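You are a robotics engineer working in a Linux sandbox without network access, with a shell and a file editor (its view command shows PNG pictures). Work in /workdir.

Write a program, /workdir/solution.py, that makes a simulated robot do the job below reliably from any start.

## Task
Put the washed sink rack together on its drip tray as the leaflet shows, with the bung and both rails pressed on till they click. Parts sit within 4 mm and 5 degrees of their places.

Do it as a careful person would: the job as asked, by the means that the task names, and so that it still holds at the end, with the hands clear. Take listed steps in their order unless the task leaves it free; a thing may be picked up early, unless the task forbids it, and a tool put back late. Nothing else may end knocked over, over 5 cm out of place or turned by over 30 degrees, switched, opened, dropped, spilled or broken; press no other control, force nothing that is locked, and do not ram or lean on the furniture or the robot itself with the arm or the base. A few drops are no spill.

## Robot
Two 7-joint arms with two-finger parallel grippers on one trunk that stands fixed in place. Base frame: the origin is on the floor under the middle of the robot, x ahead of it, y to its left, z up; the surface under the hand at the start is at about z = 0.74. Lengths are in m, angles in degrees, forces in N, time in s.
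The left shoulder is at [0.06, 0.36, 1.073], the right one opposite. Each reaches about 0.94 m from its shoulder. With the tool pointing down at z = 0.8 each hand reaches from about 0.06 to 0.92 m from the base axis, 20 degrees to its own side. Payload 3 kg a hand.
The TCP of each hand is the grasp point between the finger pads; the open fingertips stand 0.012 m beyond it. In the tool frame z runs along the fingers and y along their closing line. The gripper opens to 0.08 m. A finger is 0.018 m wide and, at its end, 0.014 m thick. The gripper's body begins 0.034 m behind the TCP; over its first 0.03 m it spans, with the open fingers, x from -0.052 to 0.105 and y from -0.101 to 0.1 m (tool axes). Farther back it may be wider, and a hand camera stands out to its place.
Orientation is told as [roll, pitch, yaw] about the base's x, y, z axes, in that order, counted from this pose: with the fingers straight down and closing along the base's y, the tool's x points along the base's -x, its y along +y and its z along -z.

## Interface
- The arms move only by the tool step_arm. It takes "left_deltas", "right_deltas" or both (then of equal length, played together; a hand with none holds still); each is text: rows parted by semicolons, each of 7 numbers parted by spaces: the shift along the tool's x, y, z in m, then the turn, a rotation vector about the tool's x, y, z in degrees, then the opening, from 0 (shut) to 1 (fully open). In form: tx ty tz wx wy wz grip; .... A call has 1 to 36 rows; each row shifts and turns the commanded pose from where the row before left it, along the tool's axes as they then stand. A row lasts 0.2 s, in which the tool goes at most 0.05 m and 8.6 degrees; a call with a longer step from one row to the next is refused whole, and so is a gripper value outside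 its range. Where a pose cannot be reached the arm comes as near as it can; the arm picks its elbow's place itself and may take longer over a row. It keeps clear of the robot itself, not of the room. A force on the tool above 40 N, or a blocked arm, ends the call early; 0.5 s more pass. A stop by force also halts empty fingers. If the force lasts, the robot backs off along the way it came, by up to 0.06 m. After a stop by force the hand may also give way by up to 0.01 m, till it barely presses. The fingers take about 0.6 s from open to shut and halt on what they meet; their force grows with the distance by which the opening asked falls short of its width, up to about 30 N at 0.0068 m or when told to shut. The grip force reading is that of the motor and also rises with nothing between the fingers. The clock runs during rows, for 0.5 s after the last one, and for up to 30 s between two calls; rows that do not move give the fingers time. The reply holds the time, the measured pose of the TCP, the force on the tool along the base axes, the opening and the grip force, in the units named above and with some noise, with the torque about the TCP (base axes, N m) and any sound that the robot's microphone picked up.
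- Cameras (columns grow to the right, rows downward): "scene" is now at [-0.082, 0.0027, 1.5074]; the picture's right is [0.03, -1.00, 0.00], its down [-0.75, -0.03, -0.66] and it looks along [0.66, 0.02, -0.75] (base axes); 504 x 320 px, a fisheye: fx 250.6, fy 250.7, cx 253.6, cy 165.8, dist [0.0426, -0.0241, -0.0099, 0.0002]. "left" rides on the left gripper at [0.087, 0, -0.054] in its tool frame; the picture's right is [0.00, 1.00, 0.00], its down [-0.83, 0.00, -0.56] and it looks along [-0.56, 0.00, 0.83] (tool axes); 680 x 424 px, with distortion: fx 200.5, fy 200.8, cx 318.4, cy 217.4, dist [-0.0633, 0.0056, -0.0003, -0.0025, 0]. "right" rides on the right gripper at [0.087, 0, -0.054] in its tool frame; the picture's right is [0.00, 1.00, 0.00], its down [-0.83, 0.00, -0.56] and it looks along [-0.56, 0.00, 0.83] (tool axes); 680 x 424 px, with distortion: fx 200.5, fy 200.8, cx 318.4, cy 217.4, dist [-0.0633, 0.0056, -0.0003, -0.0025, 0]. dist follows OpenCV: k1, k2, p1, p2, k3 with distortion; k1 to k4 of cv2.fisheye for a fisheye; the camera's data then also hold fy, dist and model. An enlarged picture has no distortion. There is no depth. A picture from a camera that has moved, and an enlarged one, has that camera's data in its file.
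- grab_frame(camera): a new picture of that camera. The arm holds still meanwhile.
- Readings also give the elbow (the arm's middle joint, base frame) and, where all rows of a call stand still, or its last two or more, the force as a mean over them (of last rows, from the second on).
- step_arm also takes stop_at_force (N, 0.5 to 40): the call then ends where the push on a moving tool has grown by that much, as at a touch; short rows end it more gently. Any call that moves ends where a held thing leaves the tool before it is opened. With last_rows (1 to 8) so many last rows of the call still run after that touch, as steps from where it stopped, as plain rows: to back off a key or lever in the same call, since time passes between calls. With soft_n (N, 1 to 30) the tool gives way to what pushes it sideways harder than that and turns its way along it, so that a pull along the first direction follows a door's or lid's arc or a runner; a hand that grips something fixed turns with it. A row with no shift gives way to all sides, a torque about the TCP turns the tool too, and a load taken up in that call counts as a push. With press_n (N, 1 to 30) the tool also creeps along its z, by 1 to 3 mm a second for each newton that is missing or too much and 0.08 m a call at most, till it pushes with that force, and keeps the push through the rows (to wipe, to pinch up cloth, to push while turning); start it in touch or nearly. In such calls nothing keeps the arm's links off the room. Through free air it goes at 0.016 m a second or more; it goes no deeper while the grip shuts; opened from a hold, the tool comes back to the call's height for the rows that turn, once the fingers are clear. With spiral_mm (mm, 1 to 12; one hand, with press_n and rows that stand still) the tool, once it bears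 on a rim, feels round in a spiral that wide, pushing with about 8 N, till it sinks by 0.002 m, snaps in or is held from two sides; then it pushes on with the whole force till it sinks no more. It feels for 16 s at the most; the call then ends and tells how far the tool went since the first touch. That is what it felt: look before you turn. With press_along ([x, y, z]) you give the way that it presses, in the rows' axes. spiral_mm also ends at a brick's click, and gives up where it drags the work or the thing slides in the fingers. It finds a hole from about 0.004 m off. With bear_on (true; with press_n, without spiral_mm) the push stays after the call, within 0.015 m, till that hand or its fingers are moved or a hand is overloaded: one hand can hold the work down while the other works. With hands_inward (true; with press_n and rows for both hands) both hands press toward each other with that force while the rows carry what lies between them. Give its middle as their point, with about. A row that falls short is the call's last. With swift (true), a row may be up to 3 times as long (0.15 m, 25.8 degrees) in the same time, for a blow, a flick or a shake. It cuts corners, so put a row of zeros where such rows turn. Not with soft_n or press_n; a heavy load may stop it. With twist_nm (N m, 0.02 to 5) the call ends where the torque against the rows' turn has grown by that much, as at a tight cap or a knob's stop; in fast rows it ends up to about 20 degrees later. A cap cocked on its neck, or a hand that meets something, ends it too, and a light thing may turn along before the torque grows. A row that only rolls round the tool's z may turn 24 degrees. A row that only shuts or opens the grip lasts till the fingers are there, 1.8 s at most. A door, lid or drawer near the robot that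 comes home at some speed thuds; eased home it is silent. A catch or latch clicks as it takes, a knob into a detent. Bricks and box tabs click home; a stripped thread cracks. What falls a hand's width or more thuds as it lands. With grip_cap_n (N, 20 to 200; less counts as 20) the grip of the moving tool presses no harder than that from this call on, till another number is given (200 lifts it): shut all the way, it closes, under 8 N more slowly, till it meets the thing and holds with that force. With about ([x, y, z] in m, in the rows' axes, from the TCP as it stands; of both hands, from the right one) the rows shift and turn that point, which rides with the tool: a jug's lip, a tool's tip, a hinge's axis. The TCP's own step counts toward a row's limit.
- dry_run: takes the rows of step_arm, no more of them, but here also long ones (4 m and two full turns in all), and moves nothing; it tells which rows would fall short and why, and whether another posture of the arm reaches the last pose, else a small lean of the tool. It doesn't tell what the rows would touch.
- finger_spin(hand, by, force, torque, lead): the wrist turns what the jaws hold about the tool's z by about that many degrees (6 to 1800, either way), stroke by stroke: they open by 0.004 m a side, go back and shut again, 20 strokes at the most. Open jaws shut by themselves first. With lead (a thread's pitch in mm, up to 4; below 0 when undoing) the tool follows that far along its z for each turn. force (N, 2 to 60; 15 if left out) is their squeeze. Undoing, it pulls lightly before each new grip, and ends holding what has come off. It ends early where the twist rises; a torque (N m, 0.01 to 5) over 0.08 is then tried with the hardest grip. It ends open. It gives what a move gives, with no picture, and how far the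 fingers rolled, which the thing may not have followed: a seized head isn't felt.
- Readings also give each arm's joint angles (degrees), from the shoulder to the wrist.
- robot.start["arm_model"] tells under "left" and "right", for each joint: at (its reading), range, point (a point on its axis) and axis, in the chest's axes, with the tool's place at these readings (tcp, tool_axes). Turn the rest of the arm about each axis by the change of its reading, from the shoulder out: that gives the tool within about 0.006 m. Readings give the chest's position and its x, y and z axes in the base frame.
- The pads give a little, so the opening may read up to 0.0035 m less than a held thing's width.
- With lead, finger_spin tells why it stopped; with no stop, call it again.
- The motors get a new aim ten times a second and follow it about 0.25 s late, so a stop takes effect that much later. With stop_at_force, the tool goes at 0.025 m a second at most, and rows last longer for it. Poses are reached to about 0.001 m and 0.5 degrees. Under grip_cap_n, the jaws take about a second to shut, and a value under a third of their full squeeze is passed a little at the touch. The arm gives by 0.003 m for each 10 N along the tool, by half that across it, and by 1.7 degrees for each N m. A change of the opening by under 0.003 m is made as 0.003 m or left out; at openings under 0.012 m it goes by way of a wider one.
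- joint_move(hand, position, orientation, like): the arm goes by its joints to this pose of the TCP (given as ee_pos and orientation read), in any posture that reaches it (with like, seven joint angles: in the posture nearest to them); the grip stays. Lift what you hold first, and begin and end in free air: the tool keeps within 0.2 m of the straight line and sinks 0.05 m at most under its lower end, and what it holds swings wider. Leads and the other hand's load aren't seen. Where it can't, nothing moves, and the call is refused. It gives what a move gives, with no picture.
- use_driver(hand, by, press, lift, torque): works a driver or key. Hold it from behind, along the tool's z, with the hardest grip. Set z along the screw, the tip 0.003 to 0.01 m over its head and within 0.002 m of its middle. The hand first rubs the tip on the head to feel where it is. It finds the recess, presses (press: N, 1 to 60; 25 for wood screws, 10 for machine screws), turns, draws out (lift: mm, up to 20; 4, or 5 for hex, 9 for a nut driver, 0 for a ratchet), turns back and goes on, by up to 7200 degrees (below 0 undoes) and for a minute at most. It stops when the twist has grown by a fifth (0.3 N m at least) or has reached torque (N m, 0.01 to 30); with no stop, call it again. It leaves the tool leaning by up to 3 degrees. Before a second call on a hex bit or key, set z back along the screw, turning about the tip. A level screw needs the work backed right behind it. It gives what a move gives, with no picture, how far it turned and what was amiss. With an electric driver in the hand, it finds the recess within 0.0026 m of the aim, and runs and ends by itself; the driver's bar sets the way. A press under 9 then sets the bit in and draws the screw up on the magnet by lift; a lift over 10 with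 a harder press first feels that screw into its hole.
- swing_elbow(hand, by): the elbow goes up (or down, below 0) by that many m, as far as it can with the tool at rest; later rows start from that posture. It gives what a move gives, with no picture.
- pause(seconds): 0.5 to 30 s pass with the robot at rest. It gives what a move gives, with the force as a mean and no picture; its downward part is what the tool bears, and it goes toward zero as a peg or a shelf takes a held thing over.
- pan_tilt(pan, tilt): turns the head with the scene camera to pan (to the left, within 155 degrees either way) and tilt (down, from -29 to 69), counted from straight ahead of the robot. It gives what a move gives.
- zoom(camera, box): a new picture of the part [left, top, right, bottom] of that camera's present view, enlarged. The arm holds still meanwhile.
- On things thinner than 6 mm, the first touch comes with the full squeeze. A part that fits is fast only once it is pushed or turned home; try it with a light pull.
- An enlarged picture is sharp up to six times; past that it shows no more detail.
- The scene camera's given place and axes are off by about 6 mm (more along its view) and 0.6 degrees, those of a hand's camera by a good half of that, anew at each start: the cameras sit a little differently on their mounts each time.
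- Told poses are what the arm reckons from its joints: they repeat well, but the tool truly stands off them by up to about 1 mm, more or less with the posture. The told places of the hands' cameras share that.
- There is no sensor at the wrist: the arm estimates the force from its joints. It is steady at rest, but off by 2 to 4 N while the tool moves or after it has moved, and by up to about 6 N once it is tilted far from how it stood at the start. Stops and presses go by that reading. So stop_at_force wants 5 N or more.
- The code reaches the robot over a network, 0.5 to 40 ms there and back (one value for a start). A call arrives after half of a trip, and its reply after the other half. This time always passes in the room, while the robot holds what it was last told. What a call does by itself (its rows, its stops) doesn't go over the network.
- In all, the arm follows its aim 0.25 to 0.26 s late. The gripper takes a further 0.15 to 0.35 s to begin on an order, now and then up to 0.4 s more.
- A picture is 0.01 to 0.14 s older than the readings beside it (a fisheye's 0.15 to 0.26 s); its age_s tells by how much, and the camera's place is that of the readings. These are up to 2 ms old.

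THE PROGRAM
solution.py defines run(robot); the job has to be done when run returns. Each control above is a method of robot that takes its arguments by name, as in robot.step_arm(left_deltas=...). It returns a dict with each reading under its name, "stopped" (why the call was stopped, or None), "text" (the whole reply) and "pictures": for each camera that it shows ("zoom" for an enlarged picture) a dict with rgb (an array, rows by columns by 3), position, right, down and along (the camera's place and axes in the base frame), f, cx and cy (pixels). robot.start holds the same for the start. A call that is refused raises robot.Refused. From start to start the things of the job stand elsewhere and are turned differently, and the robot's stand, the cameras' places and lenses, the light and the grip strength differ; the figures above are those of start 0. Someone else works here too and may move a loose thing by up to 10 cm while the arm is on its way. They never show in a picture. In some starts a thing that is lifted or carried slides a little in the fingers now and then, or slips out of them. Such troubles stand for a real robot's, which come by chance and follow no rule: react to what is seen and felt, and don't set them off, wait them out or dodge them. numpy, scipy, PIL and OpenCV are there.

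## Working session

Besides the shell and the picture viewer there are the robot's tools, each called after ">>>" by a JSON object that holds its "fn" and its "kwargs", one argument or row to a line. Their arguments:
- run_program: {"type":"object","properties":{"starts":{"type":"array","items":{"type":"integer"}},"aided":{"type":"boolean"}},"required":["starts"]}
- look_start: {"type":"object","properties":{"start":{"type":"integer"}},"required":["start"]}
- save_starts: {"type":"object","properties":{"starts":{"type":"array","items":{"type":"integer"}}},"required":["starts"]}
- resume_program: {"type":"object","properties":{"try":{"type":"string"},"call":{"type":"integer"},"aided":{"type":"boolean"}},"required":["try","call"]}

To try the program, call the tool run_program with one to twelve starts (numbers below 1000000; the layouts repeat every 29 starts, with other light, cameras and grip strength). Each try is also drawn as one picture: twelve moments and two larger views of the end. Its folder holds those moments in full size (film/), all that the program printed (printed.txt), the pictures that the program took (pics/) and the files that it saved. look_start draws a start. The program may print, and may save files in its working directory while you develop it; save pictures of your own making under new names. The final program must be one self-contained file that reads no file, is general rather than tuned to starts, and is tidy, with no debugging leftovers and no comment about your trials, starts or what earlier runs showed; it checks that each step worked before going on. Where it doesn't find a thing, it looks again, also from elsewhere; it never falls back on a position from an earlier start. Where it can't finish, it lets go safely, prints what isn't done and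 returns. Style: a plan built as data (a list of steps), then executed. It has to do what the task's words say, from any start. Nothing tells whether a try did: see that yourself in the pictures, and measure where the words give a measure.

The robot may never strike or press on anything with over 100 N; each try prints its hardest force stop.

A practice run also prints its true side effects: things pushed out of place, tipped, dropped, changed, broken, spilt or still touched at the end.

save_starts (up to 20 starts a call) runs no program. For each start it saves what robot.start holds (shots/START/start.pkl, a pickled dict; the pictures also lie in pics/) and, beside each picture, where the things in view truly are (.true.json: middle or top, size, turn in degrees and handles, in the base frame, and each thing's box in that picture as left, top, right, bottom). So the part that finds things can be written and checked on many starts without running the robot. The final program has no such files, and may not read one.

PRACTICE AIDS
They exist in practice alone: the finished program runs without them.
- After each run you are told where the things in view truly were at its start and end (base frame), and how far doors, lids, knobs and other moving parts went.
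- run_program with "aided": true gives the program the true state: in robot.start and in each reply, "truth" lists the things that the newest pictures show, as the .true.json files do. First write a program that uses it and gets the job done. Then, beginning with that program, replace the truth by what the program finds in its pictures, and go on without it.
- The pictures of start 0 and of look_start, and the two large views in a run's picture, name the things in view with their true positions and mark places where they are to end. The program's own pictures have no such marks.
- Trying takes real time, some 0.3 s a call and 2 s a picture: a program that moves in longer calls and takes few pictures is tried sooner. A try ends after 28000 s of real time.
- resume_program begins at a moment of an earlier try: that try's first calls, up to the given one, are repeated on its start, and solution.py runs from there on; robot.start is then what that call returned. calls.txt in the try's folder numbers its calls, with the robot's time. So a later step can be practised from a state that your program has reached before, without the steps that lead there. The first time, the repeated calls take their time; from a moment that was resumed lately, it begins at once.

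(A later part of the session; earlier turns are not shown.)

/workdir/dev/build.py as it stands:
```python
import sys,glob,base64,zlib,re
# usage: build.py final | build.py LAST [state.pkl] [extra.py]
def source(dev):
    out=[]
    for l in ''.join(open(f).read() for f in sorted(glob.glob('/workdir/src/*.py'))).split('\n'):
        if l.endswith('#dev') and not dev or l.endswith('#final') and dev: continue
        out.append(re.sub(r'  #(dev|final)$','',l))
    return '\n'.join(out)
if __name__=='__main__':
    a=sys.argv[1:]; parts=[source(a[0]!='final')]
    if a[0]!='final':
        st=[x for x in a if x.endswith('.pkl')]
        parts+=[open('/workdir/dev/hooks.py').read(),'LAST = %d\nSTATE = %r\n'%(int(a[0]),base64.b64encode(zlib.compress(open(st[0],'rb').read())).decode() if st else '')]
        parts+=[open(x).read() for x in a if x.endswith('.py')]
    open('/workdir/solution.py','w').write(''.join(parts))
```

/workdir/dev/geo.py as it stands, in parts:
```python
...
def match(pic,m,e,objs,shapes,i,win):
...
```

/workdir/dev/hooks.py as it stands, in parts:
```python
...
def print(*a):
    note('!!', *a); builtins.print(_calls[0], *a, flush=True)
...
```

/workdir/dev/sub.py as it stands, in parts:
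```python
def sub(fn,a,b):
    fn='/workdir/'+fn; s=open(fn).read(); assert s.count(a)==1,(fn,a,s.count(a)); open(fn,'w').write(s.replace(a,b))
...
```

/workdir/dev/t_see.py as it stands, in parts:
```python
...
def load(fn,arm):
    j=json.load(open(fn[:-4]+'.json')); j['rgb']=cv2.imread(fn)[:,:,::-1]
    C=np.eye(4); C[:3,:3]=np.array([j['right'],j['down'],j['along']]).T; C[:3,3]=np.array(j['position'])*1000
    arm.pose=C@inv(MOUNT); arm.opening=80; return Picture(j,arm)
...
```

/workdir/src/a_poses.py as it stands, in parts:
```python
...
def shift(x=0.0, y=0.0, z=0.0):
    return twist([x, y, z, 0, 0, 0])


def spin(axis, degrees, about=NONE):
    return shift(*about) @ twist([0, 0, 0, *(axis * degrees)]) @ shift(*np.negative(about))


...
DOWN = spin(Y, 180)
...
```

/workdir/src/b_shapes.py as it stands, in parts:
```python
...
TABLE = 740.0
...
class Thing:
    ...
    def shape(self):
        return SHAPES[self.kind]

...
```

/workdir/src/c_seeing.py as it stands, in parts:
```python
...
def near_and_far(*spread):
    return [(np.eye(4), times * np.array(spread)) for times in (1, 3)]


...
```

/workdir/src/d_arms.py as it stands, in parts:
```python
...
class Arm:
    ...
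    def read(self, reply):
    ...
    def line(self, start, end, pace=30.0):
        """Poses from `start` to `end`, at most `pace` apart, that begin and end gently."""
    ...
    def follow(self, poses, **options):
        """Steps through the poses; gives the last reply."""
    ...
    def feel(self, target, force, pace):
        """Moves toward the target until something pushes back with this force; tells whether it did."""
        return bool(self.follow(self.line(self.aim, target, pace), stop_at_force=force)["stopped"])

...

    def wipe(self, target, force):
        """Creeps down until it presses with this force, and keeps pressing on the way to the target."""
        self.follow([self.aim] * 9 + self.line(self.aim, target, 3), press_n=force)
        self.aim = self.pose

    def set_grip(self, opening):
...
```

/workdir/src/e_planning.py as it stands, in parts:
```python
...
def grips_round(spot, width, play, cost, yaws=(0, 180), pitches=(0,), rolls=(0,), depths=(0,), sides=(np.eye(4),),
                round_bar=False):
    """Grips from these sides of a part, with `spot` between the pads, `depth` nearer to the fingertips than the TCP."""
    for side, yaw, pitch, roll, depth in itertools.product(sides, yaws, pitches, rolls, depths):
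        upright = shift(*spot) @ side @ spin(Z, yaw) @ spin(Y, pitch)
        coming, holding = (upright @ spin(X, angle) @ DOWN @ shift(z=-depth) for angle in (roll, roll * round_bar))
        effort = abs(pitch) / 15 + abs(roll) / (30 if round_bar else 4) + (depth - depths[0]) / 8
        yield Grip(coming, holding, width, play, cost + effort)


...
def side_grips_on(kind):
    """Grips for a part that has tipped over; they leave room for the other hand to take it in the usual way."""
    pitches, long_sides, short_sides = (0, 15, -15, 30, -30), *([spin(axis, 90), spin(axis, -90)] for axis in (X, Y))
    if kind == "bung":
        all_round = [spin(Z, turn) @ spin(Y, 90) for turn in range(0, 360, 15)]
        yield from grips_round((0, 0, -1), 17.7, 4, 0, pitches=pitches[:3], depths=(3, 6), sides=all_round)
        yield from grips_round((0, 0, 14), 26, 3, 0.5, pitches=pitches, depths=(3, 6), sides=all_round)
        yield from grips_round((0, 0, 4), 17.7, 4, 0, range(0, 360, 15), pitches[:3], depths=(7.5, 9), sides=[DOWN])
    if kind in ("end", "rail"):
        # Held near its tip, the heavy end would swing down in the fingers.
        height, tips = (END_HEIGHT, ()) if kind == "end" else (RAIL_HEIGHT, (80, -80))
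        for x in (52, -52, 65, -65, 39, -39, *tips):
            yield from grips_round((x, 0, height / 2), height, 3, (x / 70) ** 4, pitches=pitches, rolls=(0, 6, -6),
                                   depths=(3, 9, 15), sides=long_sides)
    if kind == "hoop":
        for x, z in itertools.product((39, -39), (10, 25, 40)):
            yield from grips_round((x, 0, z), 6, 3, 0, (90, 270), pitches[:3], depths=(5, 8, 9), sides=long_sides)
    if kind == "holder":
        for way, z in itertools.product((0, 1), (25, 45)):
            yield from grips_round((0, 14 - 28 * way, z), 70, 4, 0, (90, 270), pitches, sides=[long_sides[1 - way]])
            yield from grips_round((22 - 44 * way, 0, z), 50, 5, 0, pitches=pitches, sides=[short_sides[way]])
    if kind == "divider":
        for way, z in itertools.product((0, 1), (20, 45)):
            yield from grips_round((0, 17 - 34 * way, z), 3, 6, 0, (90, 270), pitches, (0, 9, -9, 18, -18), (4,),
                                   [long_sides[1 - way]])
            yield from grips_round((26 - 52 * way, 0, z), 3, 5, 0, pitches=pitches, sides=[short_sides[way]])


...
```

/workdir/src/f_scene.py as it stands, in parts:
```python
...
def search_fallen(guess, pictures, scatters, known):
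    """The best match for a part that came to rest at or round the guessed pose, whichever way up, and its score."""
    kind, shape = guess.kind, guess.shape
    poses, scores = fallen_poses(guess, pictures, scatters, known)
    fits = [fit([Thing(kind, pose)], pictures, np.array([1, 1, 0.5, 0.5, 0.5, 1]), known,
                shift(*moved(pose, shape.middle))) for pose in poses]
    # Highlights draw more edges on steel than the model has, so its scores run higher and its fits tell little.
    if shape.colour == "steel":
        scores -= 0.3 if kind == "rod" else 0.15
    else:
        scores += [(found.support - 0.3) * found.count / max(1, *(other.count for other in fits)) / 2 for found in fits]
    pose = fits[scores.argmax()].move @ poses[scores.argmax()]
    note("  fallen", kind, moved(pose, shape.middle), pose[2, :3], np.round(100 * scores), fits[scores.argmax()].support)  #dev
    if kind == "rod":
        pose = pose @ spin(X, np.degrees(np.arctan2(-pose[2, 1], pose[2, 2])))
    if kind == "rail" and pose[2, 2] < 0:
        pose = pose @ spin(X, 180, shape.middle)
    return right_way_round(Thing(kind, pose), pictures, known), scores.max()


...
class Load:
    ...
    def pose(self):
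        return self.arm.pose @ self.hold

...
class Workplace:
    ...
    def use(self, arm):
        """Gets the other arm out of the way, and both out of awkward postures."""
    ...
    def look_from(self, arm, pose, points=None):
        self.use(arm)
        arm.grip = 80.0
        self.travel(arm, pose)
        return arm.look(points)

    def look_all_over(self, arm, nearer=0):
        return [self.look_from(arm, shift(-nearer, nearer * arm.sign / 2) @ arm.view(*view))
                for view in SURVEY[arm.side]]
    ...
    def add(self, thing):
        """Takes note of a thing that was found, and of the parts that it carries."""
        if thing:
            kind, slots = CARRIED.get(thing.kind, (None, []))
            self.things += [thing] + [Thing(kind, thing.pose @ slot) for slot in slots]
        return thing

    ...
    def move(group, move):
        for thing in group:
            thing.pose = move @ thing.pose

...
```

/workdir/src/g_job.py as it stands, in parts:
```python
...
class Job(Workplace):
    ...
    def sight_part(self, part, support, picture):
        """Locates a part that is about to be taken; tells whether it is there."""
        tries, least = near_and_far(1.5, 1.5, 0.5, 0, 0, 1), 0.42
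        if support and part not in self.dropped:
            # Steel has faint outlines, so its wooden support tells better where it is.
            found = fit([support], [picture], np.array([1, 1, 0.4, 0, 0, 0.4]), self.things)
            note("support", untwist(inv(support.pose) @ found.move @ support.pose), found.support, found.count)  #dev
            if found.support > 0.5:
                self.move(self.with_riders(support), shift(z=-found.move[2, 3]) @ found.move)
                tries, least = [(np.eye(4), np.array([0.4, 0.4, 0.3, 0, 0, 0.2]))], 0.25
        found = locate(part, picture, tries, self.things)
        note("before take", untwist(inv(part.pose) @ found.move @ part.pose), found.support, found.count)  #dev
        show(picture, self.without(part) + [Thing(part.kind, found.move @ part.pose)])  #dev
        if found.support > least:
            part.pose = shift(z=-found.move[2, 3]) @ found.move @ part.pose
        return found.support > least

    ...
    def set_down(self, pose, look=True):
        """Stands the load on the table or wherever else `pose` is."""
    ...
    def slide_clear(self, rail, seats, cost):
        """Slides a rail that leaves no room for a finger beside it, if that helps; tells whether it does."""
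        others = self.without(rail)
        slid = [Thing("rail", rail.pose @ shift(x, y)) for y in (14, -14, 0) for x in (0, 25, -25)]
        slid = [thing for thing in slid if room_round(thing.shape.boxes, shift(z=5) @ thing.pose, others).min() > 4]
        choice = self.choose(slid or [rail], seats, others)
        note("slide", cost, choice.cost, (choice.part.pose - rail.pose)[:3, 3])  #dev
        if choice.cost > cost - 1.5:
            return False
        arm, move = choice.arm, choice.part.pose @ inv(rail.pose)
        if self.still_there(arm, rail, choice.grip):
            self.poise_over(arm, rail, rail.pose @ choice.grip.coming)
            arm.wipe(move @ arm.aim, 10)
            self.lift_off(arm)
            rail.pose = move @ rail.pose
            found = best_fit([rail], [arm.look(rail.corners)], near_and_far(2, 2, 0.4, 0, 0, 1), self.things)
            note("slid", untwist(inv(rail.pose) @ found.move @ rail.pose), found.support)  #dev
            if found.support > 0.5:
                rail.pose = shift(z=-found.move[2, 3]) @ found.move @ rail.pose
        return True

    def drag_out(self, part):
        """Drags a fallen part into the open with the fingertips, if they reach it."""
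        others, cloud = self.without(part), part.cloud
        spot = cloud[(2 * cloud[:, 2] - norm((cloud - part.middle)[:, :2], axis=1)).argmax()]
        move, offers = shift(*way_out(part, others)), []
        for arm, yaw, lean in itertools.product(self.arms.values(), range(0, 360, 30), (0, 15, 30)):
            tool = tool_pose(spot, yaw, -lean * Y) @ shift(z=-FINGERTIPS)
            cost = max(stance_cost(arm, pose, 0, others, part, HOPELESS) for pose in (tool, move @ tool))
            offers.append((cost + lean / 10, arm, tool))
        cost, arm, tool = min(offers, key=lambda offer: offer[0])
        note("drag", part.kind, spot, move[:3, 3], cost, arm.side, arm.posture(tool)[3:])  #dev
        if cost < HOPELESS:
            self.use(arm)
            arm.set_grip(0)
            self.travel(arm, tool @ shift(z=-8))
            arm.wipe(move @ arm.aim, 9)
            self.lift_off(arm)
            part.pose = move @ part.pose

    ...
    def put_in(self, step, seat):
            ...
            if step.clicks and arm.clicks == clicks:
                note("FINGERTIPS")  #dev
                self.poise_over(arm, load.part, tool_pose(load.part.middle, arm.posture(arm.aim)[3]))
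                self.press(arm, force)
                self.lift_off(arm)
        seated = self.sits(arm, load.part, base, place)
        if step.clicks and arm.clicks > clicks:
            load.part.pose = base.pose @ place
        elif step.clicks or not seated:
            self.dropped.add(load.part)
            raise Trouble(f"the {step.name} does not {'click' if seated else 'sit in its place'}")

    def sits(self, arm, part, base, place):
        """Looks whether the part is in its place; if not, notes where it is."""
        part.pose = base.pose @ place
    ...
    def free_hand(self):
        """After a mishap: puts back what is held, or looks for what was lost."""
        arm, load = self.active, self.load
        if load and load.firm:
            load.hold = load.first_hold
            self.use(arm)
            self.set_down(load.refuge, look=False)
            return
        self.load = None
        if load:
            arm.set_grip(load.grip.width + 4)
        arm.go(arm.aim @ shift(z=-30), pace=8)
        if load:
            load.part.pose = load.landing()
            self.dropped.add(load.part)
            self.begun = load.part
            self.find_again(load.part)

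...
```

View /workdir/runs/060_start276/o_414.jpg

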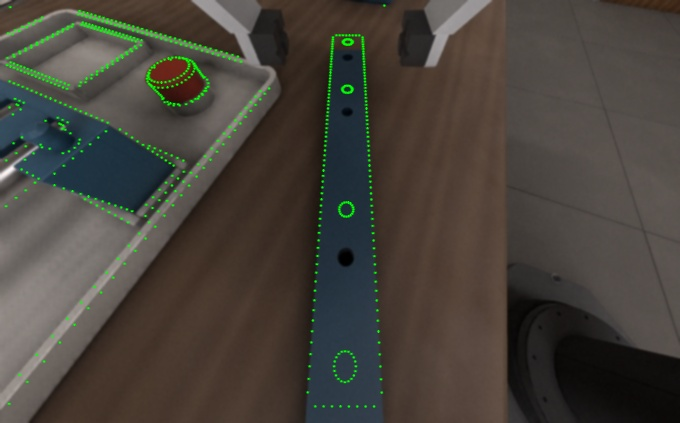

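```bash
cd /workdir; grep -B6 -A4 "force on the tool passed" runs/042_start73/notes.txt | cut -c1-170; cat > /tmp/s.py <<'E'
import glob,re,collections,numpy as np
D=collections.defaultdict(list)
for f in sorted(glob.glob('/workdir/runs/0[3-6]*/notes.txt')):
    k=None; fell=False
    for l in open(f):
        m=re.match(r'\d+ take (\w+)',l)
        if m: k=m[1]
        if '==' in l: fell=False
        if 'LOST' in l or '!!' in l: fell=True
        m=re.match(r'(\d+) (before take|in hand) \[.*\] (\S+) (\d+)',l)
        if m and k: D[k,m[2],fell].append((float(m[3]),f.split('/')[3],m[1]))
for k in sorted(D):
    v=sorted(D[k]); print(k,len(v),np.round(np.quantile([x[0] for x in v],[0.02,.1,.5]),2),[ (a,b[:3]+b[9:],c) for a,b,c in v[:4]])
E
python3 /tmp/s.py
```

```text
272 == right rail
272 slide 3.31 1.14 [ -3.7 -28.4  -0. ]
275   sees tray 0.5 [ 0.5 -0.5  0.1] 0.7 740 0.78
275   sees holder 0.5 [-0.8 -1.3  0.3] 0.74 86 1.0
275   sees divider 0.38 [0. 0. 0.] 0.0 0 0.0
275   sees rail 1.0 [0.2 0.1 0. ] 0.86 228 1.0
279 STOPPED stopped in row 8 (left hand): the force on the tool passed its limit at 40 N (the readings are from after the stop); the commanded pose is now the measured on
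282 slid [10.8 -7.6  0.4  0.  -0.  -0.1] 0.96
282 take rail left 2.1 [-30.  -0.  18.] [-68.4   0.    0.   -0. ] [-180.4   -0.     0.     0. ]
284   sees tray 0.5 [ 0.5 -0.6  0.1] 0.71 729 0.89
284   sees holder 0.62 [-0.5 -1.3  0.3] 0.76 93 1.0
('bung', 'before take', False) 64 [0.79 0.81 0.85] [(0.79, '0310', '28'), (0.79, '0340', '28'), (0.79, '0605127', '28'), (0.8, '0330', '28')]
('bung', 'before take', True) 20 [0.56 0.57 0.72] [(0.55, '04417', '62'), (0.57, '0330', '101'), (0.57, '04414', '55'), (0.6, '04462', '54')]
('bung', 'in hand', False) 48 [0.59 0.69 0.81] [(0.53, '0457', '34'), (0.59, '04365', '34'), (0.68, '03512', '33'), (0.68, '04070', '33')]
('bung', 'in hand', True) 24 [0.46 0.56 0.72] [(0.41, '0330', '70'), (0.51, '0344', '69'), (0.56, '03210', '81'), (0.56, '0441', '61')]
('divider', 'before take', False) 30 [0.66 0.67 0.72] [(0.65, '060284', '544'), (0.66, '04258', '463'), (0.67, '0356', '631'), (0.67, '04066', '408')]
('divider', 'before take', True) 10 [0.64 0.67 0.78] [(0.63, '0601001', '625'), (0.67, '0441', '777'), (0.71, '04462', '731'), (0.73, '058300045', '446')]
('divider', 'in hand', False) 19 [0.65 0.65 0.73] [(0.65, '04066', '414'), (0.65, '04073', '477'), (0.65, '04359', '399'), (0.66, '04258', '469')]
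('divider', 'in hand', True) 18 [0.56 0.64 0.73] [(0.54, '0447', '625'), (0.6, '060276', '653'), (0.66, '060284', '588'), (0.67, '04414', '552')]
('end', 'before take', False) 170 [0.74 0.82 0.89] [(0.56, '058245', '133'), (0.56, '059245', '133'), (0.7, '058245', '166'), (0.73, '059245', '166')]
('end', 'before take', True) 52 [0.78 0.81 0.9 ] [(0.75, '0333', '103'), (0.78, '0453', '99'), (0.78, '0601001', '75'), (0.79, '0362', '92')]
('end', 'in hand', False) 134 [0.71 0.83 0.91] [(0.59, '058245', '140'), (0.59, '059245', '141'), (0.7, '059245', '173'), (0.72, '058245', '173')]
('end', 'in hand', True) 63 [0.64 0.81 0.89] [(0.28, '0330', '229'), (0.64, '0330', '276'), (0.64, '0330', '283'), (0.77, '058245', '117')]
('holder', 'before take', False) 46 [0.58 0.6  0.67] [(0.55, '0310', '71'), (0.58, '03512', '49'), (0.58, '03612', '49'), (0.59, '058217', '68')]
('holder', 'before take', True) 16 [0.57 0.62 0.76] [(0.55, '0330', '190'), (0.6, '03210', '55'), (0.63, '0447', '572'), (0.63, '0457', '391')]
('holder', 'in hand', False) 37 [0.69 0.7  0.77] [(0.69, '03612', '55'), (0.69, '04258', '79'), (0.69, '04261', '420'), (0.7, '03512', '55')]
('holder', 'in hand', True) 18 [0.71 0.76 0.79] [(0.69, '0330', '196'), (0.75, '0447', '451'), (0.76, '0447', '578'), (0.78, '0368', '458')]
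('hoop', 'before take', False) 104 [0.62 0.69 0.8 ] [(0.54, '0368', '401'), (0.61, '04058', '318'), (0.62, '04066', '365'), (0.64, '0451', '360')]
('hoop', 'before take', True) 41 [0.38 0.5  0.65] [(0.24, '04058', '471'), (0.42, '04562', '462'), (0.45, '04562', '485'), (0.46, '060284', '498')]
('hoop', 'in hand', False) 83 [0.67 0.73 0.82] [(0.62, '04058', '325'), (0.65, '04264', '394'), (0.68, '04261', '396'), (0.69, '04375', '358')]
('hoop', 'in hand', True) 42 [0.52 0.66 0.81] [(0.44, '0356', '560'), (0.54, '0447', '530'), (0.55, '0358', '427'), (0.65, '0358', '434')]
('rail', 'before take', False) 96 [0.85 0.9  0.92] [(0.4, '058245', '538'), (0.57, '060276', '414'), (0.88, '0331', '479'), (0.88, '03612', '301')]
('rail', 'before take', True) 43 [0.82 0.86 0.91] [(0.76, '04562', '331'), (0.83, '0451', '323'), (0.84, '060276', '473'), (0.85, '060228', '514')]
('rail', 'in hand', False) 83 [0.64 0.78 0.87] [(0.55, '060276', '420'), (0.59, '060276', '430'), (0.67, '060276', '442'), (0.69, '060276', '437')]
('rail', 'in hand', True) 122 [0.82 0.84 0.89] [(0.77, '04261', '344'), (0.79, '0368', '322'), (0.82, '0457', '339'), (0.82, '060228', '398')]
('rod', 'before take', False) 386 [0.52 0.57 0.67] [(0.0, '0447', '219'), (0.46, '058300045', '214'), (0.46, '060276', '292'), (0.49, '0601001', '316')]
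('rod', 'before take', True) 73 [0.49 0.54 0.62] [(0.38, '0318', '244'), (0.49, '0447', '256'), (0.49, '060265', '276'), (0.51, '0447', '264')]
('rod', 'in hand', False) 374 [0.57 0.69 0.81] [(0.0, '04073', '118'), (0.46, '060265', '303'), (0.5, '04264', '217'), (0.54, '058245', '398')]
('rod', 'in hand', True) 63 [0.   0.47 0.76] [(0.0, '04073', '136'), (0.0, '04073', '155'), (0.0, '04073', '174'), (0.23, '0313', '212')]
```

```bash
cd /workdir; cat dev/sub.py; cat > /tmp/e.py <<'E'
exec(open('/workdir/dev/sub.py').read())
sub('src/e_planning.py','''        upright = shift(*spot) @ side @ spin(Z, yaw) @ spin(Y, pitch)
        coming, holding = (upright @ spin(X, angle) @ DOWN @ shift(z=-depth) for angle in (roll, roll * round_bar))
''','''        before, after = shift(*spot) @ side @ spin(Z, yaw), spin(Y, pitch) @ DOWN @ shift(z=-depth)
        coming, holding = (before @ spin(X, angle) @ after for angle in (roll, roll * round_bar))
''')
sub('src/e_planning.py','''                                   depths=(3, 9, 15), sides=long_sides)
''','''                                   depths=(3, 9, 15), sides=long_sides)
    if kind == "rail":
        for x in (26, -26, 39, -39, 52, -52, 65, -65):
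            yield from grips_round((x, 0, 7), 24, 4, (x / 70) ** 4, pitches=pitches, depths=(7, 9), sides=[DOWN])
''')
sub('src/f_scene.py','''    if kind == "rail" and pose[2, 2] < 0:
''','''    if kind == "rail" and (pose[2, 2] < 0) != (guess.pose[2, 2] < -0.5):
''')
sub('src/g_job.py','''        elif step.clicks or not seated:
            self.dropped.add(load.part)
''','''        elif step.clicks or not seated:
            if seated and step.kind == "rail" and load.part in self.dropped:
                # A rail looks the same upside down, but does not click that way.
                load.part.pose = load.part.pose @ spin(X, 180, load.part.shape.middle)
            self.dropped.add(load.part)
''')
sub('src/g_job.py','''        tries, least = near_and_far(1.5, 1.5, 0.5, 0, 0, 1), 0.42
''','''        tries, least = near_and_far(1.5, 1.5, 0.5, 0, 0, 1), 0.42
        if part.kind in ("end", "rail") and part not in self.confirmed:
            # Its long edges still fit if it was pushed along them.
            least = 0.68
''')
sub('src/d_arms.py','''    def wipe(self, target, force):
        """Creeps down until it presses with this force, and keeps pressing on the way to the target."""
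        self.follow([self.aim] * 9 + self.line(self.aim, target, 3), press_n=force)
        self.aim = self.pose
''','''    def wipe(self, move):
        """Bears lightly on what lies ahead of the fingertips and drags it along by a level move."""
        self.feel(self.aim @ shift(z=20), 7, 1.5)
        self.follow([shift(z=-3) @ self.aim] * 2)
        self.feel(move @ self.aim, 20, 3)
''')
sub('src/g_job.py','arm.wipe(move @ arm.aim, 10)','arm.wipe(move)')
sub('src/g_job.py','arm.wipe(move @ arm.aim, 9)','arm.wipe(move)')
sub('src/g_job.py','''            self.use(arm)
            self.set_down(load.refuge, look=False)
            return
        self.load = None
''','''            try:
                self.use(arm)
                return self.set_down(load.refuge, look=False)
            except Trouble:
                arm.feel(shift(z=TABLE - arm.aim[2, 3]) @ arm.aim, 8, 3)
        self.load = None
''')
sub('src/g_job.py','''        """After a mishap: puts back what is held, or looks for what was lost."""''','''        """After a mishap: puts back what is held, else lowers it where it is, and looks for what was lost."""''')
E
python3 /tmp/e.py; ls runs/060_start276/state* runs/060_start228/state* runs/060_start265/state* runs/060_start5127/state*
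```

```text
def sub(fn,a,b):
    fn='/workdir/'+fn; s=open(fn).read(); assert s.count(a)==1,(fn,a,s.count(a)); open(fn,'w').write(s.replace(a,b))
def cut(fn,a,b,new):
    fn='/workdir/'+fn; s=open(fn).read(); i=s.index(a); j=s.index(b,i) if b else len(s); open(fn,'w').write(s[:i]+new+s[j:])
runs/060_start228/state_00_call22.pkl
runs/060_start228/state_01_call43.pkl
runs/060_start228/state_01_call69.pkl
runs/060_start228/state_02_call120.pkl
runs/060_start228/state_02_call91.pkl
runs/060_start228/state_03_call162.pkl
runs/060_start228/state_04_call181.pkl
runs/060_start228/state_04_call208.pkl
runs/060_start228/state_05_call228.pkl
runs/060_start228/state_06_call249.pkl
runs/060_start228/state_07_call269.pkl
runs/060_start228/state_08_call289.pkl
runs/060_start228/state_08_call315.pkl
runs/060_start228/state_09_call335.pkl
runs/060_start228/state_10_call355.pkl
runs/060_start228/state_10_call385.pkl
runs/060_start228/state_10_call428.pkl
runs/060_start228/state_10_call468.pkl
runs/060_start228/state_10_call509.pkl
runs/060_start228/state_10_call590.pkl
runs/060_start228/state_10_call632.pkl
runs/060_start228/state_10_call673.pkl
runs/060_start228/state_10_call714.pkl
runs/060_start228/state_11_call550.pkl
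runs/060_start228/state_12_call752.pkl
runs/060_start265/state_00_call22.pkl
runs/060_start265/state_01_call44.pkl
runs/060_start265/state_01_call70.pkl
runs/060_start265/state_02_call118.pkl
runs/060_start265/state_02_call90.pkl
runs/060_start265/state_03_call161.pkl
runs/060_start265/state_04_call180.pkl
runs/060_start265/state_04_call207.pkl
runs/060_start265/state_04_call228.pkl
runs/060_start265/state_04_call250.pkl
runs/060_start265/state_04_call271.pkl
runs/060_start265/state_04_call292.pkl
runs/060_start265/state_05_call292.pkl
runs/060_start265/state_06_call312.pkl
runs/060_start265/state_07_call333.pkl
runs/060_start265/state_07_call380.pkl
runs/060_start265/state_08_call353.pkl
runs/060_start265/state_09_call400.pkl
runs/060_start265/state_09_call448.pkl
runs/060_start265/state_09_call531.pkl
runs/060_start265/state_09_call610.pkl
runs/060_start265/state_09_call687.pkl
runs/060_start265/state_09_call710.pkl
runs/060_start265/state_10_call420.pkl
runs/060_start265/state_11_call710.pkl
runs/060_start265/state_12_call731.pkl
runs/060_start276/state_00_call22.pkl
runs/060_start276/state_01_call44.pkl
runs/060_start276/state_01_call70.pkl
runs/060_start276/state_02_call118.pkl
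runs/060_start276/state_02_call90.pkl
runs/060_start276/state_03_call160.pkl
runs/060_start276/state_04_call180.pkl
runs/060_start276/state_04_call207.pkl
runs/060_start276/state_05_call227.pkl
runs/060_start276/state_06_call248.pkl
runs/060_start276/state_07_call267.pkl
runs/060_start276/state_08_call287.pkl
runs/060_start276/state_08_call313.pkl
runs/060_start276/state_09_call334.pkl
runs/060_start276/state_10_call354.pkl
runs/060_start276/state_10_call380.pkl
runs/060_start276/state_11_call401.pkl
runs/060_start276/state_11_call468.pkl
runs/060_start276/state_12_call488.pkl
runs/060_start276/state_13_call540.pkl
runs/060_start276/state_13_call574.pkl
runs/060_start276/state_14_call597.pkl
runs/060_start276/state_15_call616.pkl
runs/060_start276/state_15_call642.pkl
runs/060_start276/state_16_call673.pkl
runs/060_start5127/state_00_call22.pkl
runs/060_start5127/state_01_call42.pkl
```

```bash
cd /workdir; python3 dev/build.py 12 runs/060_start228/state_10_call385.pkl; python3 -c "import ast;ast.parse(open('solution.py').read())"
```

```text
(no output)
```

>>> {"fn": "resume_program", "kwargs": {
  "try": "060_start228",
  "call": 385,
  "aided": true
}}

```text
start 228: the program ran to its end; ended at 2573 s after 452 calls; force stops 0; side effects: none; picture: runs/062_start228/film.png
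truly, at the start (base frame, m): rack end middle [0.819, -0.118, 0.77], turned -94.0 degrees; rack end middle [0.777, -0.185, 0.77], turned 93.0 degrees; rack rod middle [0.667, 0.44, 0.759], turned 177.0 degrees; rack rod middle [0.699, 0.438, 0.759], turned 177.0 degrees; rack rod middle [0.73, 0.436, 0.759], turned 177.0 degrees; rack rod middle [0.762, 0.434, 0.759], turned 177.0 degrees; rack rod middle [0.794, 0.433, 0.759], turned 177.0 degrees; rack rod middle [0.826, 0.431, 0.759], turned 177.0 degrees; rack rod middle [0.858, 0.429, 0.759], turned 177.0 degrees; plate hoop middle [0.9, -0.281, 0.778], turned -114.0 degrees; plate hoop middle [0.884, -0.317, 0.778], turned -114.0 degrees; chopstick holder middle [0.66, -0.252, 0.785], turned -91.0 degrees; cross divider middle [0.745, -0.352, 0.792], turned -116.0 degrees; drain bung middle [0.592, -0.177, 0.752], turned -80.0 degrees; clamp rail middle [0.575, 0.232, 0.747], turned 17.0 degrees; clamp rail middle [0.596, -0.035, 0.747], turned 17.0 degrees
truly, at the end (base frame, m): rack end middle [0.775, 0.008, 0.774], turned -90.0 degrees; rack end middle [0.777, 0.238, 0.774], turned 90.0 degrees; rack rod middle [0.854, 0.122, 0.788], turned 0.0 degrees; rack rod middle [0.828, 0.122, 0.788], turned 180.0 degrees; rack rod middle [0.803, 0.122, 0.788], turned 0.0 degrees; rack rod middle [0.776, 0.123, 0.788], turned 0.0 degrees; rack rod middle [0.751, 0.122, 0.788], turned -1.0 degrees; rack rod middle [0.725, 0.123, 0.788], turned -1.0 degrees; rack rod middle [0.698, 0.123, 0.788], turned 0.0 degrees; plate hoop middle [0.9, -0.281, 0.778], turned -114.0 degrees; plate hoop middle [0.884, -0.317, 0.778], turned -114.0 degrees; chopstick holder middle [0.66, -0.252, 0.785], turned -91.0 degrees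; cross divider middle [0.745, -0.352, 0.792], turned -116.0 degrees; drain bung middle [0.715, -0.048, 0.76], turned 31.0 degrees; clamp rail middle [0.56, -0.458, 0.747], turned 17.0 degrees; clamp rail middle [0.778, 0.238, 0.801], turned -90.0 degrees
426 left rail: the left rail does not click
469 left rail: no hand can get at the rail
701 left rail: the rail does not stay where it is seen
711 left rail: the rail is not in the fingers
837 left rail: no hand can get at the rail
837 Traceback (most recent call last):
  File "solution.py", line 2242, in run
    _dump(job, i); note('==', PLAN[i].name); job.do(PLAN[i])
                                             ~~~~~~^^^^^^^^^
  File "solution.py", line 2162, in do
    raise Trouble(f"the {step.name} failed {TRIES} times")
<run_path>.Trouble: the left rail failed 5 times

837 real 2057 placed 10
```

```bash
cd /workdir; grep -v "sees\|offer" runs/062_start228/notes.txt | cut -c1-170 | head -120
```

```text
385 == left rail
385 take rail left 3.4 [30.   0.8 18. ] [-78.9   0.8  -4.    0. ] [ 0.2  0.  -0.   0. ]
392 before take [ 0.4 -0.1  0.3 -0.   0.  -0. ] 0.91 236
395 gripped 23.5 [-0.2 -0.4 -0.4 -0.2  0.2  0.2] [-2.2 -3.7  1.7]
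398 in hand [-0.1  0.3 -0.3 -0.  -0.  -0.2] 0.82 141
398 rack [ 0.7 -0.8  1.1] -0.22 [772.9  99.4] 0.64 197
398 base [-0.1 -0.  -0. ] -0.03 0.74 146
403 down [0.7 0.6 0.3] [-2.7 -3.2  4.3]
404 pressed [ 1.8  0.3 -0.9] 0
404 RETRY
407 in hand [ 0.1 -0.  -0.9  0.   0.1 -0. ] 0.85 135
407 rack [0.2 0.2 1.1] -0.06 [773.   99.7] 0.61 228
407 base [-0.  -0.1 -0.1] -0.02 0.71 156
411 down [ 0.3  0.5 -0.3] [-1.1 -4.5  3. ]
412 pressed [ 0.7  0.5 -0.3] 0
415 FINGERTIPS
420 FINGERTIPS
426 rack [1.1 0.2 0.9] -0.2 [773.6  99.8] 0.62 201
426 after [ 0.3 -0.5 -0.1  0.   0.   0.2] 0.88 228
426 !! left rail: the left rail does not click
427 make room rail 25.0 25.0 4.02
427 take rail right 4.0 [-0.   1.5 17.9] [106.7   2.3  -7.7   0. ] [106.7  -0.    0.    0. ]
434 before take [-1.3 -0.7  0.4  0.  -0.  -0.1] 0.9 228
437 gripped 24.1 [-1.1  0.7  0.2  0.  -0.1  0.1] [-0.7 -1.1  1.7]
442 in hand [ 0.5 -0.  -1.  -0.1 -0.1 -0.1] 0.87 144
446 down [-0.3 -0.1  1. ] [-1.1 -0.1  1.8]
449 drag rail [776.6 252.2 808.9] [ -0. -50.   0.] 0.01 left [ 0.  0. -0.  0.]
457 LOST rail [774.2 199.8 808.9]
463 rack [  1.9 -11.6   0.3] -0.13 [775.4  88.3] 0.5 2671
463   fallen rail [698.6 123.5 805.9] [ 0.  -1.   0.1] [37. 37. 35. 35. 34. 34.] 0.23
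469   fallen rail [700.1 116.9 806.1] [-0.   1.  -0.2] [49. 49. 47. 48. 47. 48.] 0.23
469 !! left rail: no hand can get at the rail
470 take rail right 3.3 [-65.8  -2.9   7. ] [82.  14.7  7.7 -0. ] [164.6 -86.8  23.8   0. ]
474 LOST rail [706.9 116.1 804.9]
481 rack [ 0.1 -0.6 -0.2] 0.04 [775.5  87.6] 0.53 2953
481   fallen rail [815.9 114.1 805.1] [-0.  -0.6 -0.8] [47. 47. 47. 45. 46. 45.] 0.29
487   fallen rail [841.1 118.3 806.8] [0.  0.9 0.4] [41. 41. 40. 40. 39. 40.] 0.24
487   fallen rail [715.  109.1 806.9] [-0.   0.9 -0.4] [41. 40. 39. 40. 39. 38.] 0.24
493   fallen rail [719.4 116.6 806.4] [ 0.  -0.9 -0.3] [44. 45. 45. 45. 45. 45.] 0.22
493 take rail right 4.0 [-65.   9.   7.] [ 82.1  -1.5 -18.3   0. ] [179.7  90.   -0.5   0. ]
496 LOST rail [712.8 117.5 804.1]
503 rack [-0.   0.2 -0.1] -0.0 [775.5  87.8] 0.52 3096
503   fallen rail [817.1 119.3 804.3] [ 0.   0.6 -0.8] [46. 46. 46. 45. 45. 45.] 0.29
509   fallen rail [841.3 107.  809. ] [-0.   0.8  0.6] [41. 41. 41. 40. 38. 39.] 0.23
509   fallen rail [702.2 111.4 807.1] [-0.   0.9  0.3] [41. 40. 40. 39. 39. 38.] 0.26
515   fallen rail [717.9 105.1 807.5] [ 0.  -0.9 -0.4] [48. 48. 47. 47. 47. 47.] 0.23
515 take rail right 3.9 [-65.   9.   7.] [ 82.2  -3.  -22.6   0. ] [179.7  90.   -0.5   0. ]
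518 LOST rail [711.5 106.  804.8]
525 rack [ 0.   0.  -0.1] 0.01 [775.5  87.8] 0.53 2957
525   fallen rail [817.2 117.7 804.5] [ 0.1  0.5 -0.9] [45. 45. 43. 45. 44. 44.] 0.29
532   fallen rail [840.3 106.8 809.5] [-0.   0.8  0.5] [43. 42. 41. 41. 40. 40.] 0.23
532 take rail right 5.5 [-80.  15.   7.] [ 97.9   3.3 -32.2   0. ] [179.7  90.   -0.5   0. ]
535 LOST rail [834.5 105.9 805.8]
542 rack [0.2 0.4 0.1] -0.01 [775.7  88.2] 0.52 2821
542   fallen rail [794.3 118.  806.8] [ 0.  -1.  -0.3] [35. 35. 35. 35. 35. 35.] 0.22
548   fallen rail [798.5 115.4 802.4] [ 0.  -0.2 -1. ] [39. 37. 37. 36. 37. 37.] 0.24
548   fallen rail [818.5  80.4 816.3] [0.  0.9 0.4] [36. 35. 35. 34. 35. 35.] 0.23
554   fallen rail [838.5  98.5 807.6] [-0.   0.9  0.4] [37. 38. 38. 37. 36. 37.] 0.25
554   fallen rail [843.6 116.6 803.5] [ 0.1  0.9 -0.5] [36. 35. 35. 36. 35. 35.] 0.24
560   fallen rail [843.1 121.8 807.3] [-0.  -0.9 -0.5] [42. 43. 42. 42. 42. 41.] 0.23
560 LOST rest [764.  434.7 740. ]
564 take rail right 8.3 [-68.9  14.5   7. ] [101.6  19.2 -26.2   0. ] [194.7  87.1  22.8  -0. ]
568 LOST rail [837.1 121.  803.9]
576 rack [-0.1 -0.2  0.2] -0.03 [775.6  88. ] 0.52 2798
576   fallen rail [844.3 113.6 806.3] [-0.   0.8  0.5] [34. 34. 33. 34. 33. 34.] 0.24
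582   fallen rail [845.  120.8 804.2] [ 0.1 -0.9  0.5] [42. 41. 42. 41. 42. 40.] 0.22
582 take rail right 6.6 [ 68.9 -14.5   7. ] [101.   15.5 -26.4   0. ] [194.6  87.1  22.7  -0. ]
589 before take [-1.6  0.7  2.3 -0.4  6.5 -3.6] 0.27 298
589 LOST rail [838.9 119.9 800.9]
597 rack [-0.1  0.2  0.1] -0.01 [775.5  88.2] 0.52 2811
597   fallen rail [845.1 110.7 804.3] [ 0.1 -0.8  0.5] [35. 34. 34. 34. 34. 34.] 0.22
603   fallen rail [846.3 116.7 804. ] [ 0.1 -0.9  0.5] [43. 42. 42. 40. 41. 42.] 0.24
603 take rail right 6.4 [ 68.9 -14.5   7. ] [100.5  15.3 -26.5   0. ] [194.6  87.1  22.7  -0. ]
610 before take [-2.6 -0.5  1.5 -0.4  6.1 -3.3] 0.29 295
610 LOST rail [840.2 115.9 800.6]
617 rack [ 0.1 -0.2  0. ] -0.02 [775.6  88.1] 0.51 2830
617   fallen rail [845.8 111.3 805. ] [-0.1  0.8  0.5] [37. 36. 36. 36. 35. 36.] 0.25
623   fallen rail [846.2 112.1 804.2] [ 0.1  0.9 -0.5] [42. 42. 41. 40. 42. 41.] 0.23
623 take rail right 6.4 [ 68.9 -14.5   7. ] [ 99.2  14.9 -27.4   0. ] [194.6  87.1  22.7  -0. ]
629 before take [-1.4 -0.3 -1.6 -0.3  4.3 -2.4] 0.4 288
629 LOST rail [840.1 111.4 800.7]
636 rack [0.  0.  0.2] -0.01 [775.6  88.1] 0.5 2824
636   fallen rail [845.9 106.1 804.5] [ 0.1 -0.8  0.5] [37. 36. 35. 35. 36. 36.] 0.26
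642   fallen rail [840.1 106.1 809.1] [-0.   0.8  0.6] [42. 42. 42. 43. 42. 41.] 0.27
642 take rail right 6.7 [-80.   14.9   8.6] [ 96.4   2.4 -30.    0. ] [179.6  90.   -0.6   0. ]
648 before take [-0.2 -3.9  6.4 -0.   1.4  1. ] 0.32 216
648 LOST rail [834.4 105.4 805. ]
656 rack [ 1.6 -1.1  0.2] -0.29 [775.4  88. ] 0.51 2861
656   fallen rail [825.4  78.7 806.9] [-0.   0.9  0.5] [35. 34. 34. 35. 34. 34.] 0.24
662   fallen rail [838.4 107.9 807.3] [-0.   0.9  0.5] [38. 39. 39. 38. 39. 37.] 0.26
662   fallen rail [796.7 105.  806.6] [-0.  -1.  -0.3] [37. 36. 35. 35. 34. 34.] 0.24
668   fallen rail [794.8 101.8 807. ] [ 0.   1.  -0.3] [39. 38. 37. 38. 35. 34.] 0.2
668   fallen rail [699.2  81.2 807.3] [ 0.  -0.9 -0.4] [30. 30. 31. 30. 30. 30.] 0.24
674   fallen rail [712.1 108.5 807.7] [-0.   0.9  0.4] [47. 46. 46. 45. 46. 44.] 0.24
674 take rail right 3.8 [-65.   9.   7.] [ 78.1  -5.  -23.5   0. ] [179.6  90.   -0.6   0. ]
681 before take [ 0.9 -1.8  4.8 -0.   3.6  1.6] 0.28 154
681 LOST rail [705.8 109.8 804.9]
689 rack [ 0.1 -0.3 -0.1] 0.0 [775.5  87.7] 0.52 2986
689   fallen rail [817.5 113.3 804.9] [-0.   0.6  0.8] [47. 48. 47. 47. 47. 48.] 0.29
695   fallen rail [820.9 115.8 806.6] [ 0.  -0.9 -0.3] [39. 38. 38. 38. 38. 37.] 0.24
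695   fallen rail [716.6 103.3 807. ] [ 0.   0.9 -0.4] [42. 42. 42. 41. 38. 39.] 0.24
701   fallen rail [718.1 105.3 806.1] [ 0.  -1.  -0.3] [46. 45. 45. 45. 45. 45.] 0.22
701 !! left rail: the rail does not stay where it is seen
702 take rail right 3.9 [-65.   9.   7.] [ 82.3  -2.  -17.5   0. ] [179.7  90.   -0.5   0. ]
708 before take [-0.6  3.  -9.7  0.   7.4  2.3] 0.54 115
711 gripped 0.0 [ 1.  -1.5 -0.2  0.3  0.3  0.1] [-1.1 -0.9  2.2]
711 !! left rail: the rail is not in the fingers
713 LOST rail [701.4 106.9 804. ]
720 rack [ 0.   0.2 -0.1] -0.0 [775.5  87.9] 0.53 2989
720   fallen rail [816.8 110.4 806.1] [-0.  -0.6 -0.8] [46. 46. 45. 46. 44. 44.] 0.28
726   fallen rail [838.2 115.1 806.3] [-0.  -0.9  0.4] [40. 39. 39. 39. 39. 37.] 0.25
726   fallen rail [795.5 110.8 825.8] [-0.  -0.7 -0.7] [43. 42. 41. 38. 40. 37.] 0.28
732   fallen rail [827.9  90.8 806.8] [-0.   0.7  0.7] [33. 32. 33. 32. 33. 33.] 0.23
732   fallen rail [715.6 109.4 807. ] [-0.  -0.9 -0.4] [42. 42. 41. 40. 40. 40.] 0.23
738   fallen rail [713.6 115.8 806.7] [ 0.  -1.  -0.3] [46. 46. 45. 45. 45. 44.] 0.22
738 take rail right 3.8 [-65.   9.   7.] [ 79.   -2.9 -16.1   0. ] [179.7  90.   -0.5   0. ]
741 LOST rail [707.  117.  804.8]
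748 rack [ 0.  -0.3 -0.1] 0.02 [775.5  87.6] 0.52 3051
748   fallen rail [817.3 115.1 805.5] [-0.   0.6  0.8] [48. 47. 47. 47. 48. 46.] 0.29
754   fallen rail [842.2 115.7 807. ] [ 0.  -0.9 -0.5] [41. 40. 40. 40. 40. 39.] 0.22
```

```bash
cd /workdir; ls runs/062_start228/state*; cat dev/t_fallplan.py | head -40; cat > /tmp/s.py <<'E'
import glob,re,collections,numpy as np
D=collections.defaultdict(list)
for f in sorted(glob.glob('/workdir/runs/0[4-6]*/notes.txt')):
    L=open(f).read().split('\n'); 
    for i,l in enumerate(L):
        m=re.match(r'(\d+) +fallen (\w+) .*\[ ?(\d+)\..*\] (\S+)$',l)
        if m:
            nxt=[x for x in L[i+1:i+4] if 'flips' not in x]
            if nxt and re.match(r'\d+ (take|!!|drag|make|slide|==)',nxt[0]):
                sc=[int(x) for x in re.findall(r'(-?\d+)\.',l[l.rindex('['):l.rindex(']')])]
                D[m[2]].append((max(sc),float(m[4]),f.split('/')[3].replace('_start','/'),m[1]))
for k in D:
    v=sorted(D[k]); print(k,len(v)); print('  ',' '.join('%d|%.2f(%s:%s)'%x if i<9 else '%d|%.2f'%x[:2] for i,x in enumerate(x for x in v if not x[2].startswith('062'))))
E
python3 /tmp/s.py
```

```text
runs/062_start228/state_10_call385.pkl
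exec(open('/workdir/dev/off.py').read())
class R: start=pickle.load(open('/workdir/shots/0/start.pkl','rb'))
for fn in sorted(glob.glob('/tmp/fallen_*.pkl')):
    if sys.argv[1:] and not any(re.search(a,fn) for a in sys.argv[1:]): continue
    kind,pose,known=pickle.load(open(fn,'rb')); job=Job(R); part=Thing(kind,pose)
    job.things=[Thing(*k) for k in known]+[part]; tray=job.things[0]; job.placed={'tray':tray}
    job.dropped.add(part); i=int(fn[-6:-4]); step=PLAN[i]
    if step.kind!=kind: print(fn,'other kind'); continue
    virt={'tray':tray}
    for s in PLAN:
        virt[s.name]=Thing(s.kind,virt[s.base].pose@s.place)
        m=[t for t in job.things if t.kind==s.kind and t is not part and norm(t.middle-virt[s.name].middle)<6]
        if m: job.placed[s.name]=m[0]
    if step.base not in job.placed: job.placed[step.base]=virt[step.base]; job.things.append(virt[step.base])
    t0=time.time(); c=job.choose([part],job.seats(step)); un=job.without(*[t for t in job.loose(*MOVABLE) if t is not part])
    c2=job.choose([part],job.seats(step),un); c3=job.choose([part],job.stages(kind),un) if job.stages(kind) else None
    loc=moved(inv(tray.pose),part.middle)
    print(kind,fn[12:-4],'at',loc.round(),'up',pose[2,:3].round(1),'cost %.1f unhindered %.1f stage %s'%(c.cost,c2.cost,c3 and round(c3.cost,1)),c.arm and c.arm.side,c.then and (c.grip.width,c.grip.holding[:3,3].round(),round(c.then.cost,1),round(meeting(c.arm,c.grip,c.then.arm,c.then.grip)[1])),'%.1fs'%(time.time()-t0),flush=True)
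end 21
   84|0.50(058/245:66) 98|0.72(060/228:69) 102|0.75(045/7:93) 102|0.75(058/245:96) 105|0.77(045/62:92) 106|0.73(045/12:108) 108|0.71(043/75:90) 108|0.76(060/284:119) 112|0.73(060/1001:118) 112|0.73 115|0.74 115|0.74 117|0.75 117|0.78 118|0.70 118|0.76 118|0.80 118|0.81 119|0.76 120|0.83 122|0.78
rod 21
   55|0.45(060/265:250) 55|0.52(060/228:315) 58|0.51(060/265:292) 64|0.56(060/284:294) 65|0.43(060/265:380) 71|0.37(058/20035:175) 72|0.45(060/265:207) 74|0.43(044/62:257) 74|0.47(042/61:234) 74|0.56 76|0.51 77|0.53 78|0.45 78|0.50 78|0.50 79|0.45 79|0.53 80|0.45 80|0.51 81|0.48 81|0.49
rail 28
   81|0.48(045/1:318) 88|0.75(045/62:305) 95|0.80(045/62:323) 98|0.68(042/61:321) 112|0.82(045/10:332) 117|0.71(045/12:345) 121|0.78(060/265:710) 121|0.81(060/1001:405) 122|0.79(045/7:328) 122|0.82 125|0.87 126|0.76 127|0.78 129|0.82
divider 14
   96|0.41(060/1001:601) 110|0.58(043/62:460) 110|0.69(060/1001:619) 111|0.58(043/62:473) 111|0.59(043/62:447) 111|0.59(043/62:486) 117|0.68(044/62:725) 118|0.60(044/1:772) 118|0.70(044/14:527) 120|0.68 123|0.69 126|0.81 128|0.71 134|0.82
bung 6
   92|0.32(044/14:49) 94|0.47(044/1:49) 104|0.62(044/7:49) 108|0.55(044/17:57) 112|0.57(044/62:49) 119|0.61(044/10:50)
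holder 6
   89|0.62(044/17:488) 90|0.65(044/10:619) 94|0.59(044/7:567) 94|0.64(044/62:677) 98|0.66(044/1:724) 101|0.76(044/14:480)
hoop 15
   42|0.77(044/17:438) 47|0.67(045/1:389) 50|0.46(044/14:432) 51|0.35(044/7:518) 53|0.46(045/62:480) 53|0.67(060/276:574) 54|0.46(045/62:457) 57|0.45(044/17:374) 63|0.42(044/14:368) 64|0.41 65|0.44 69|0.55 75|0.46 75|0.54 79|0.44
```

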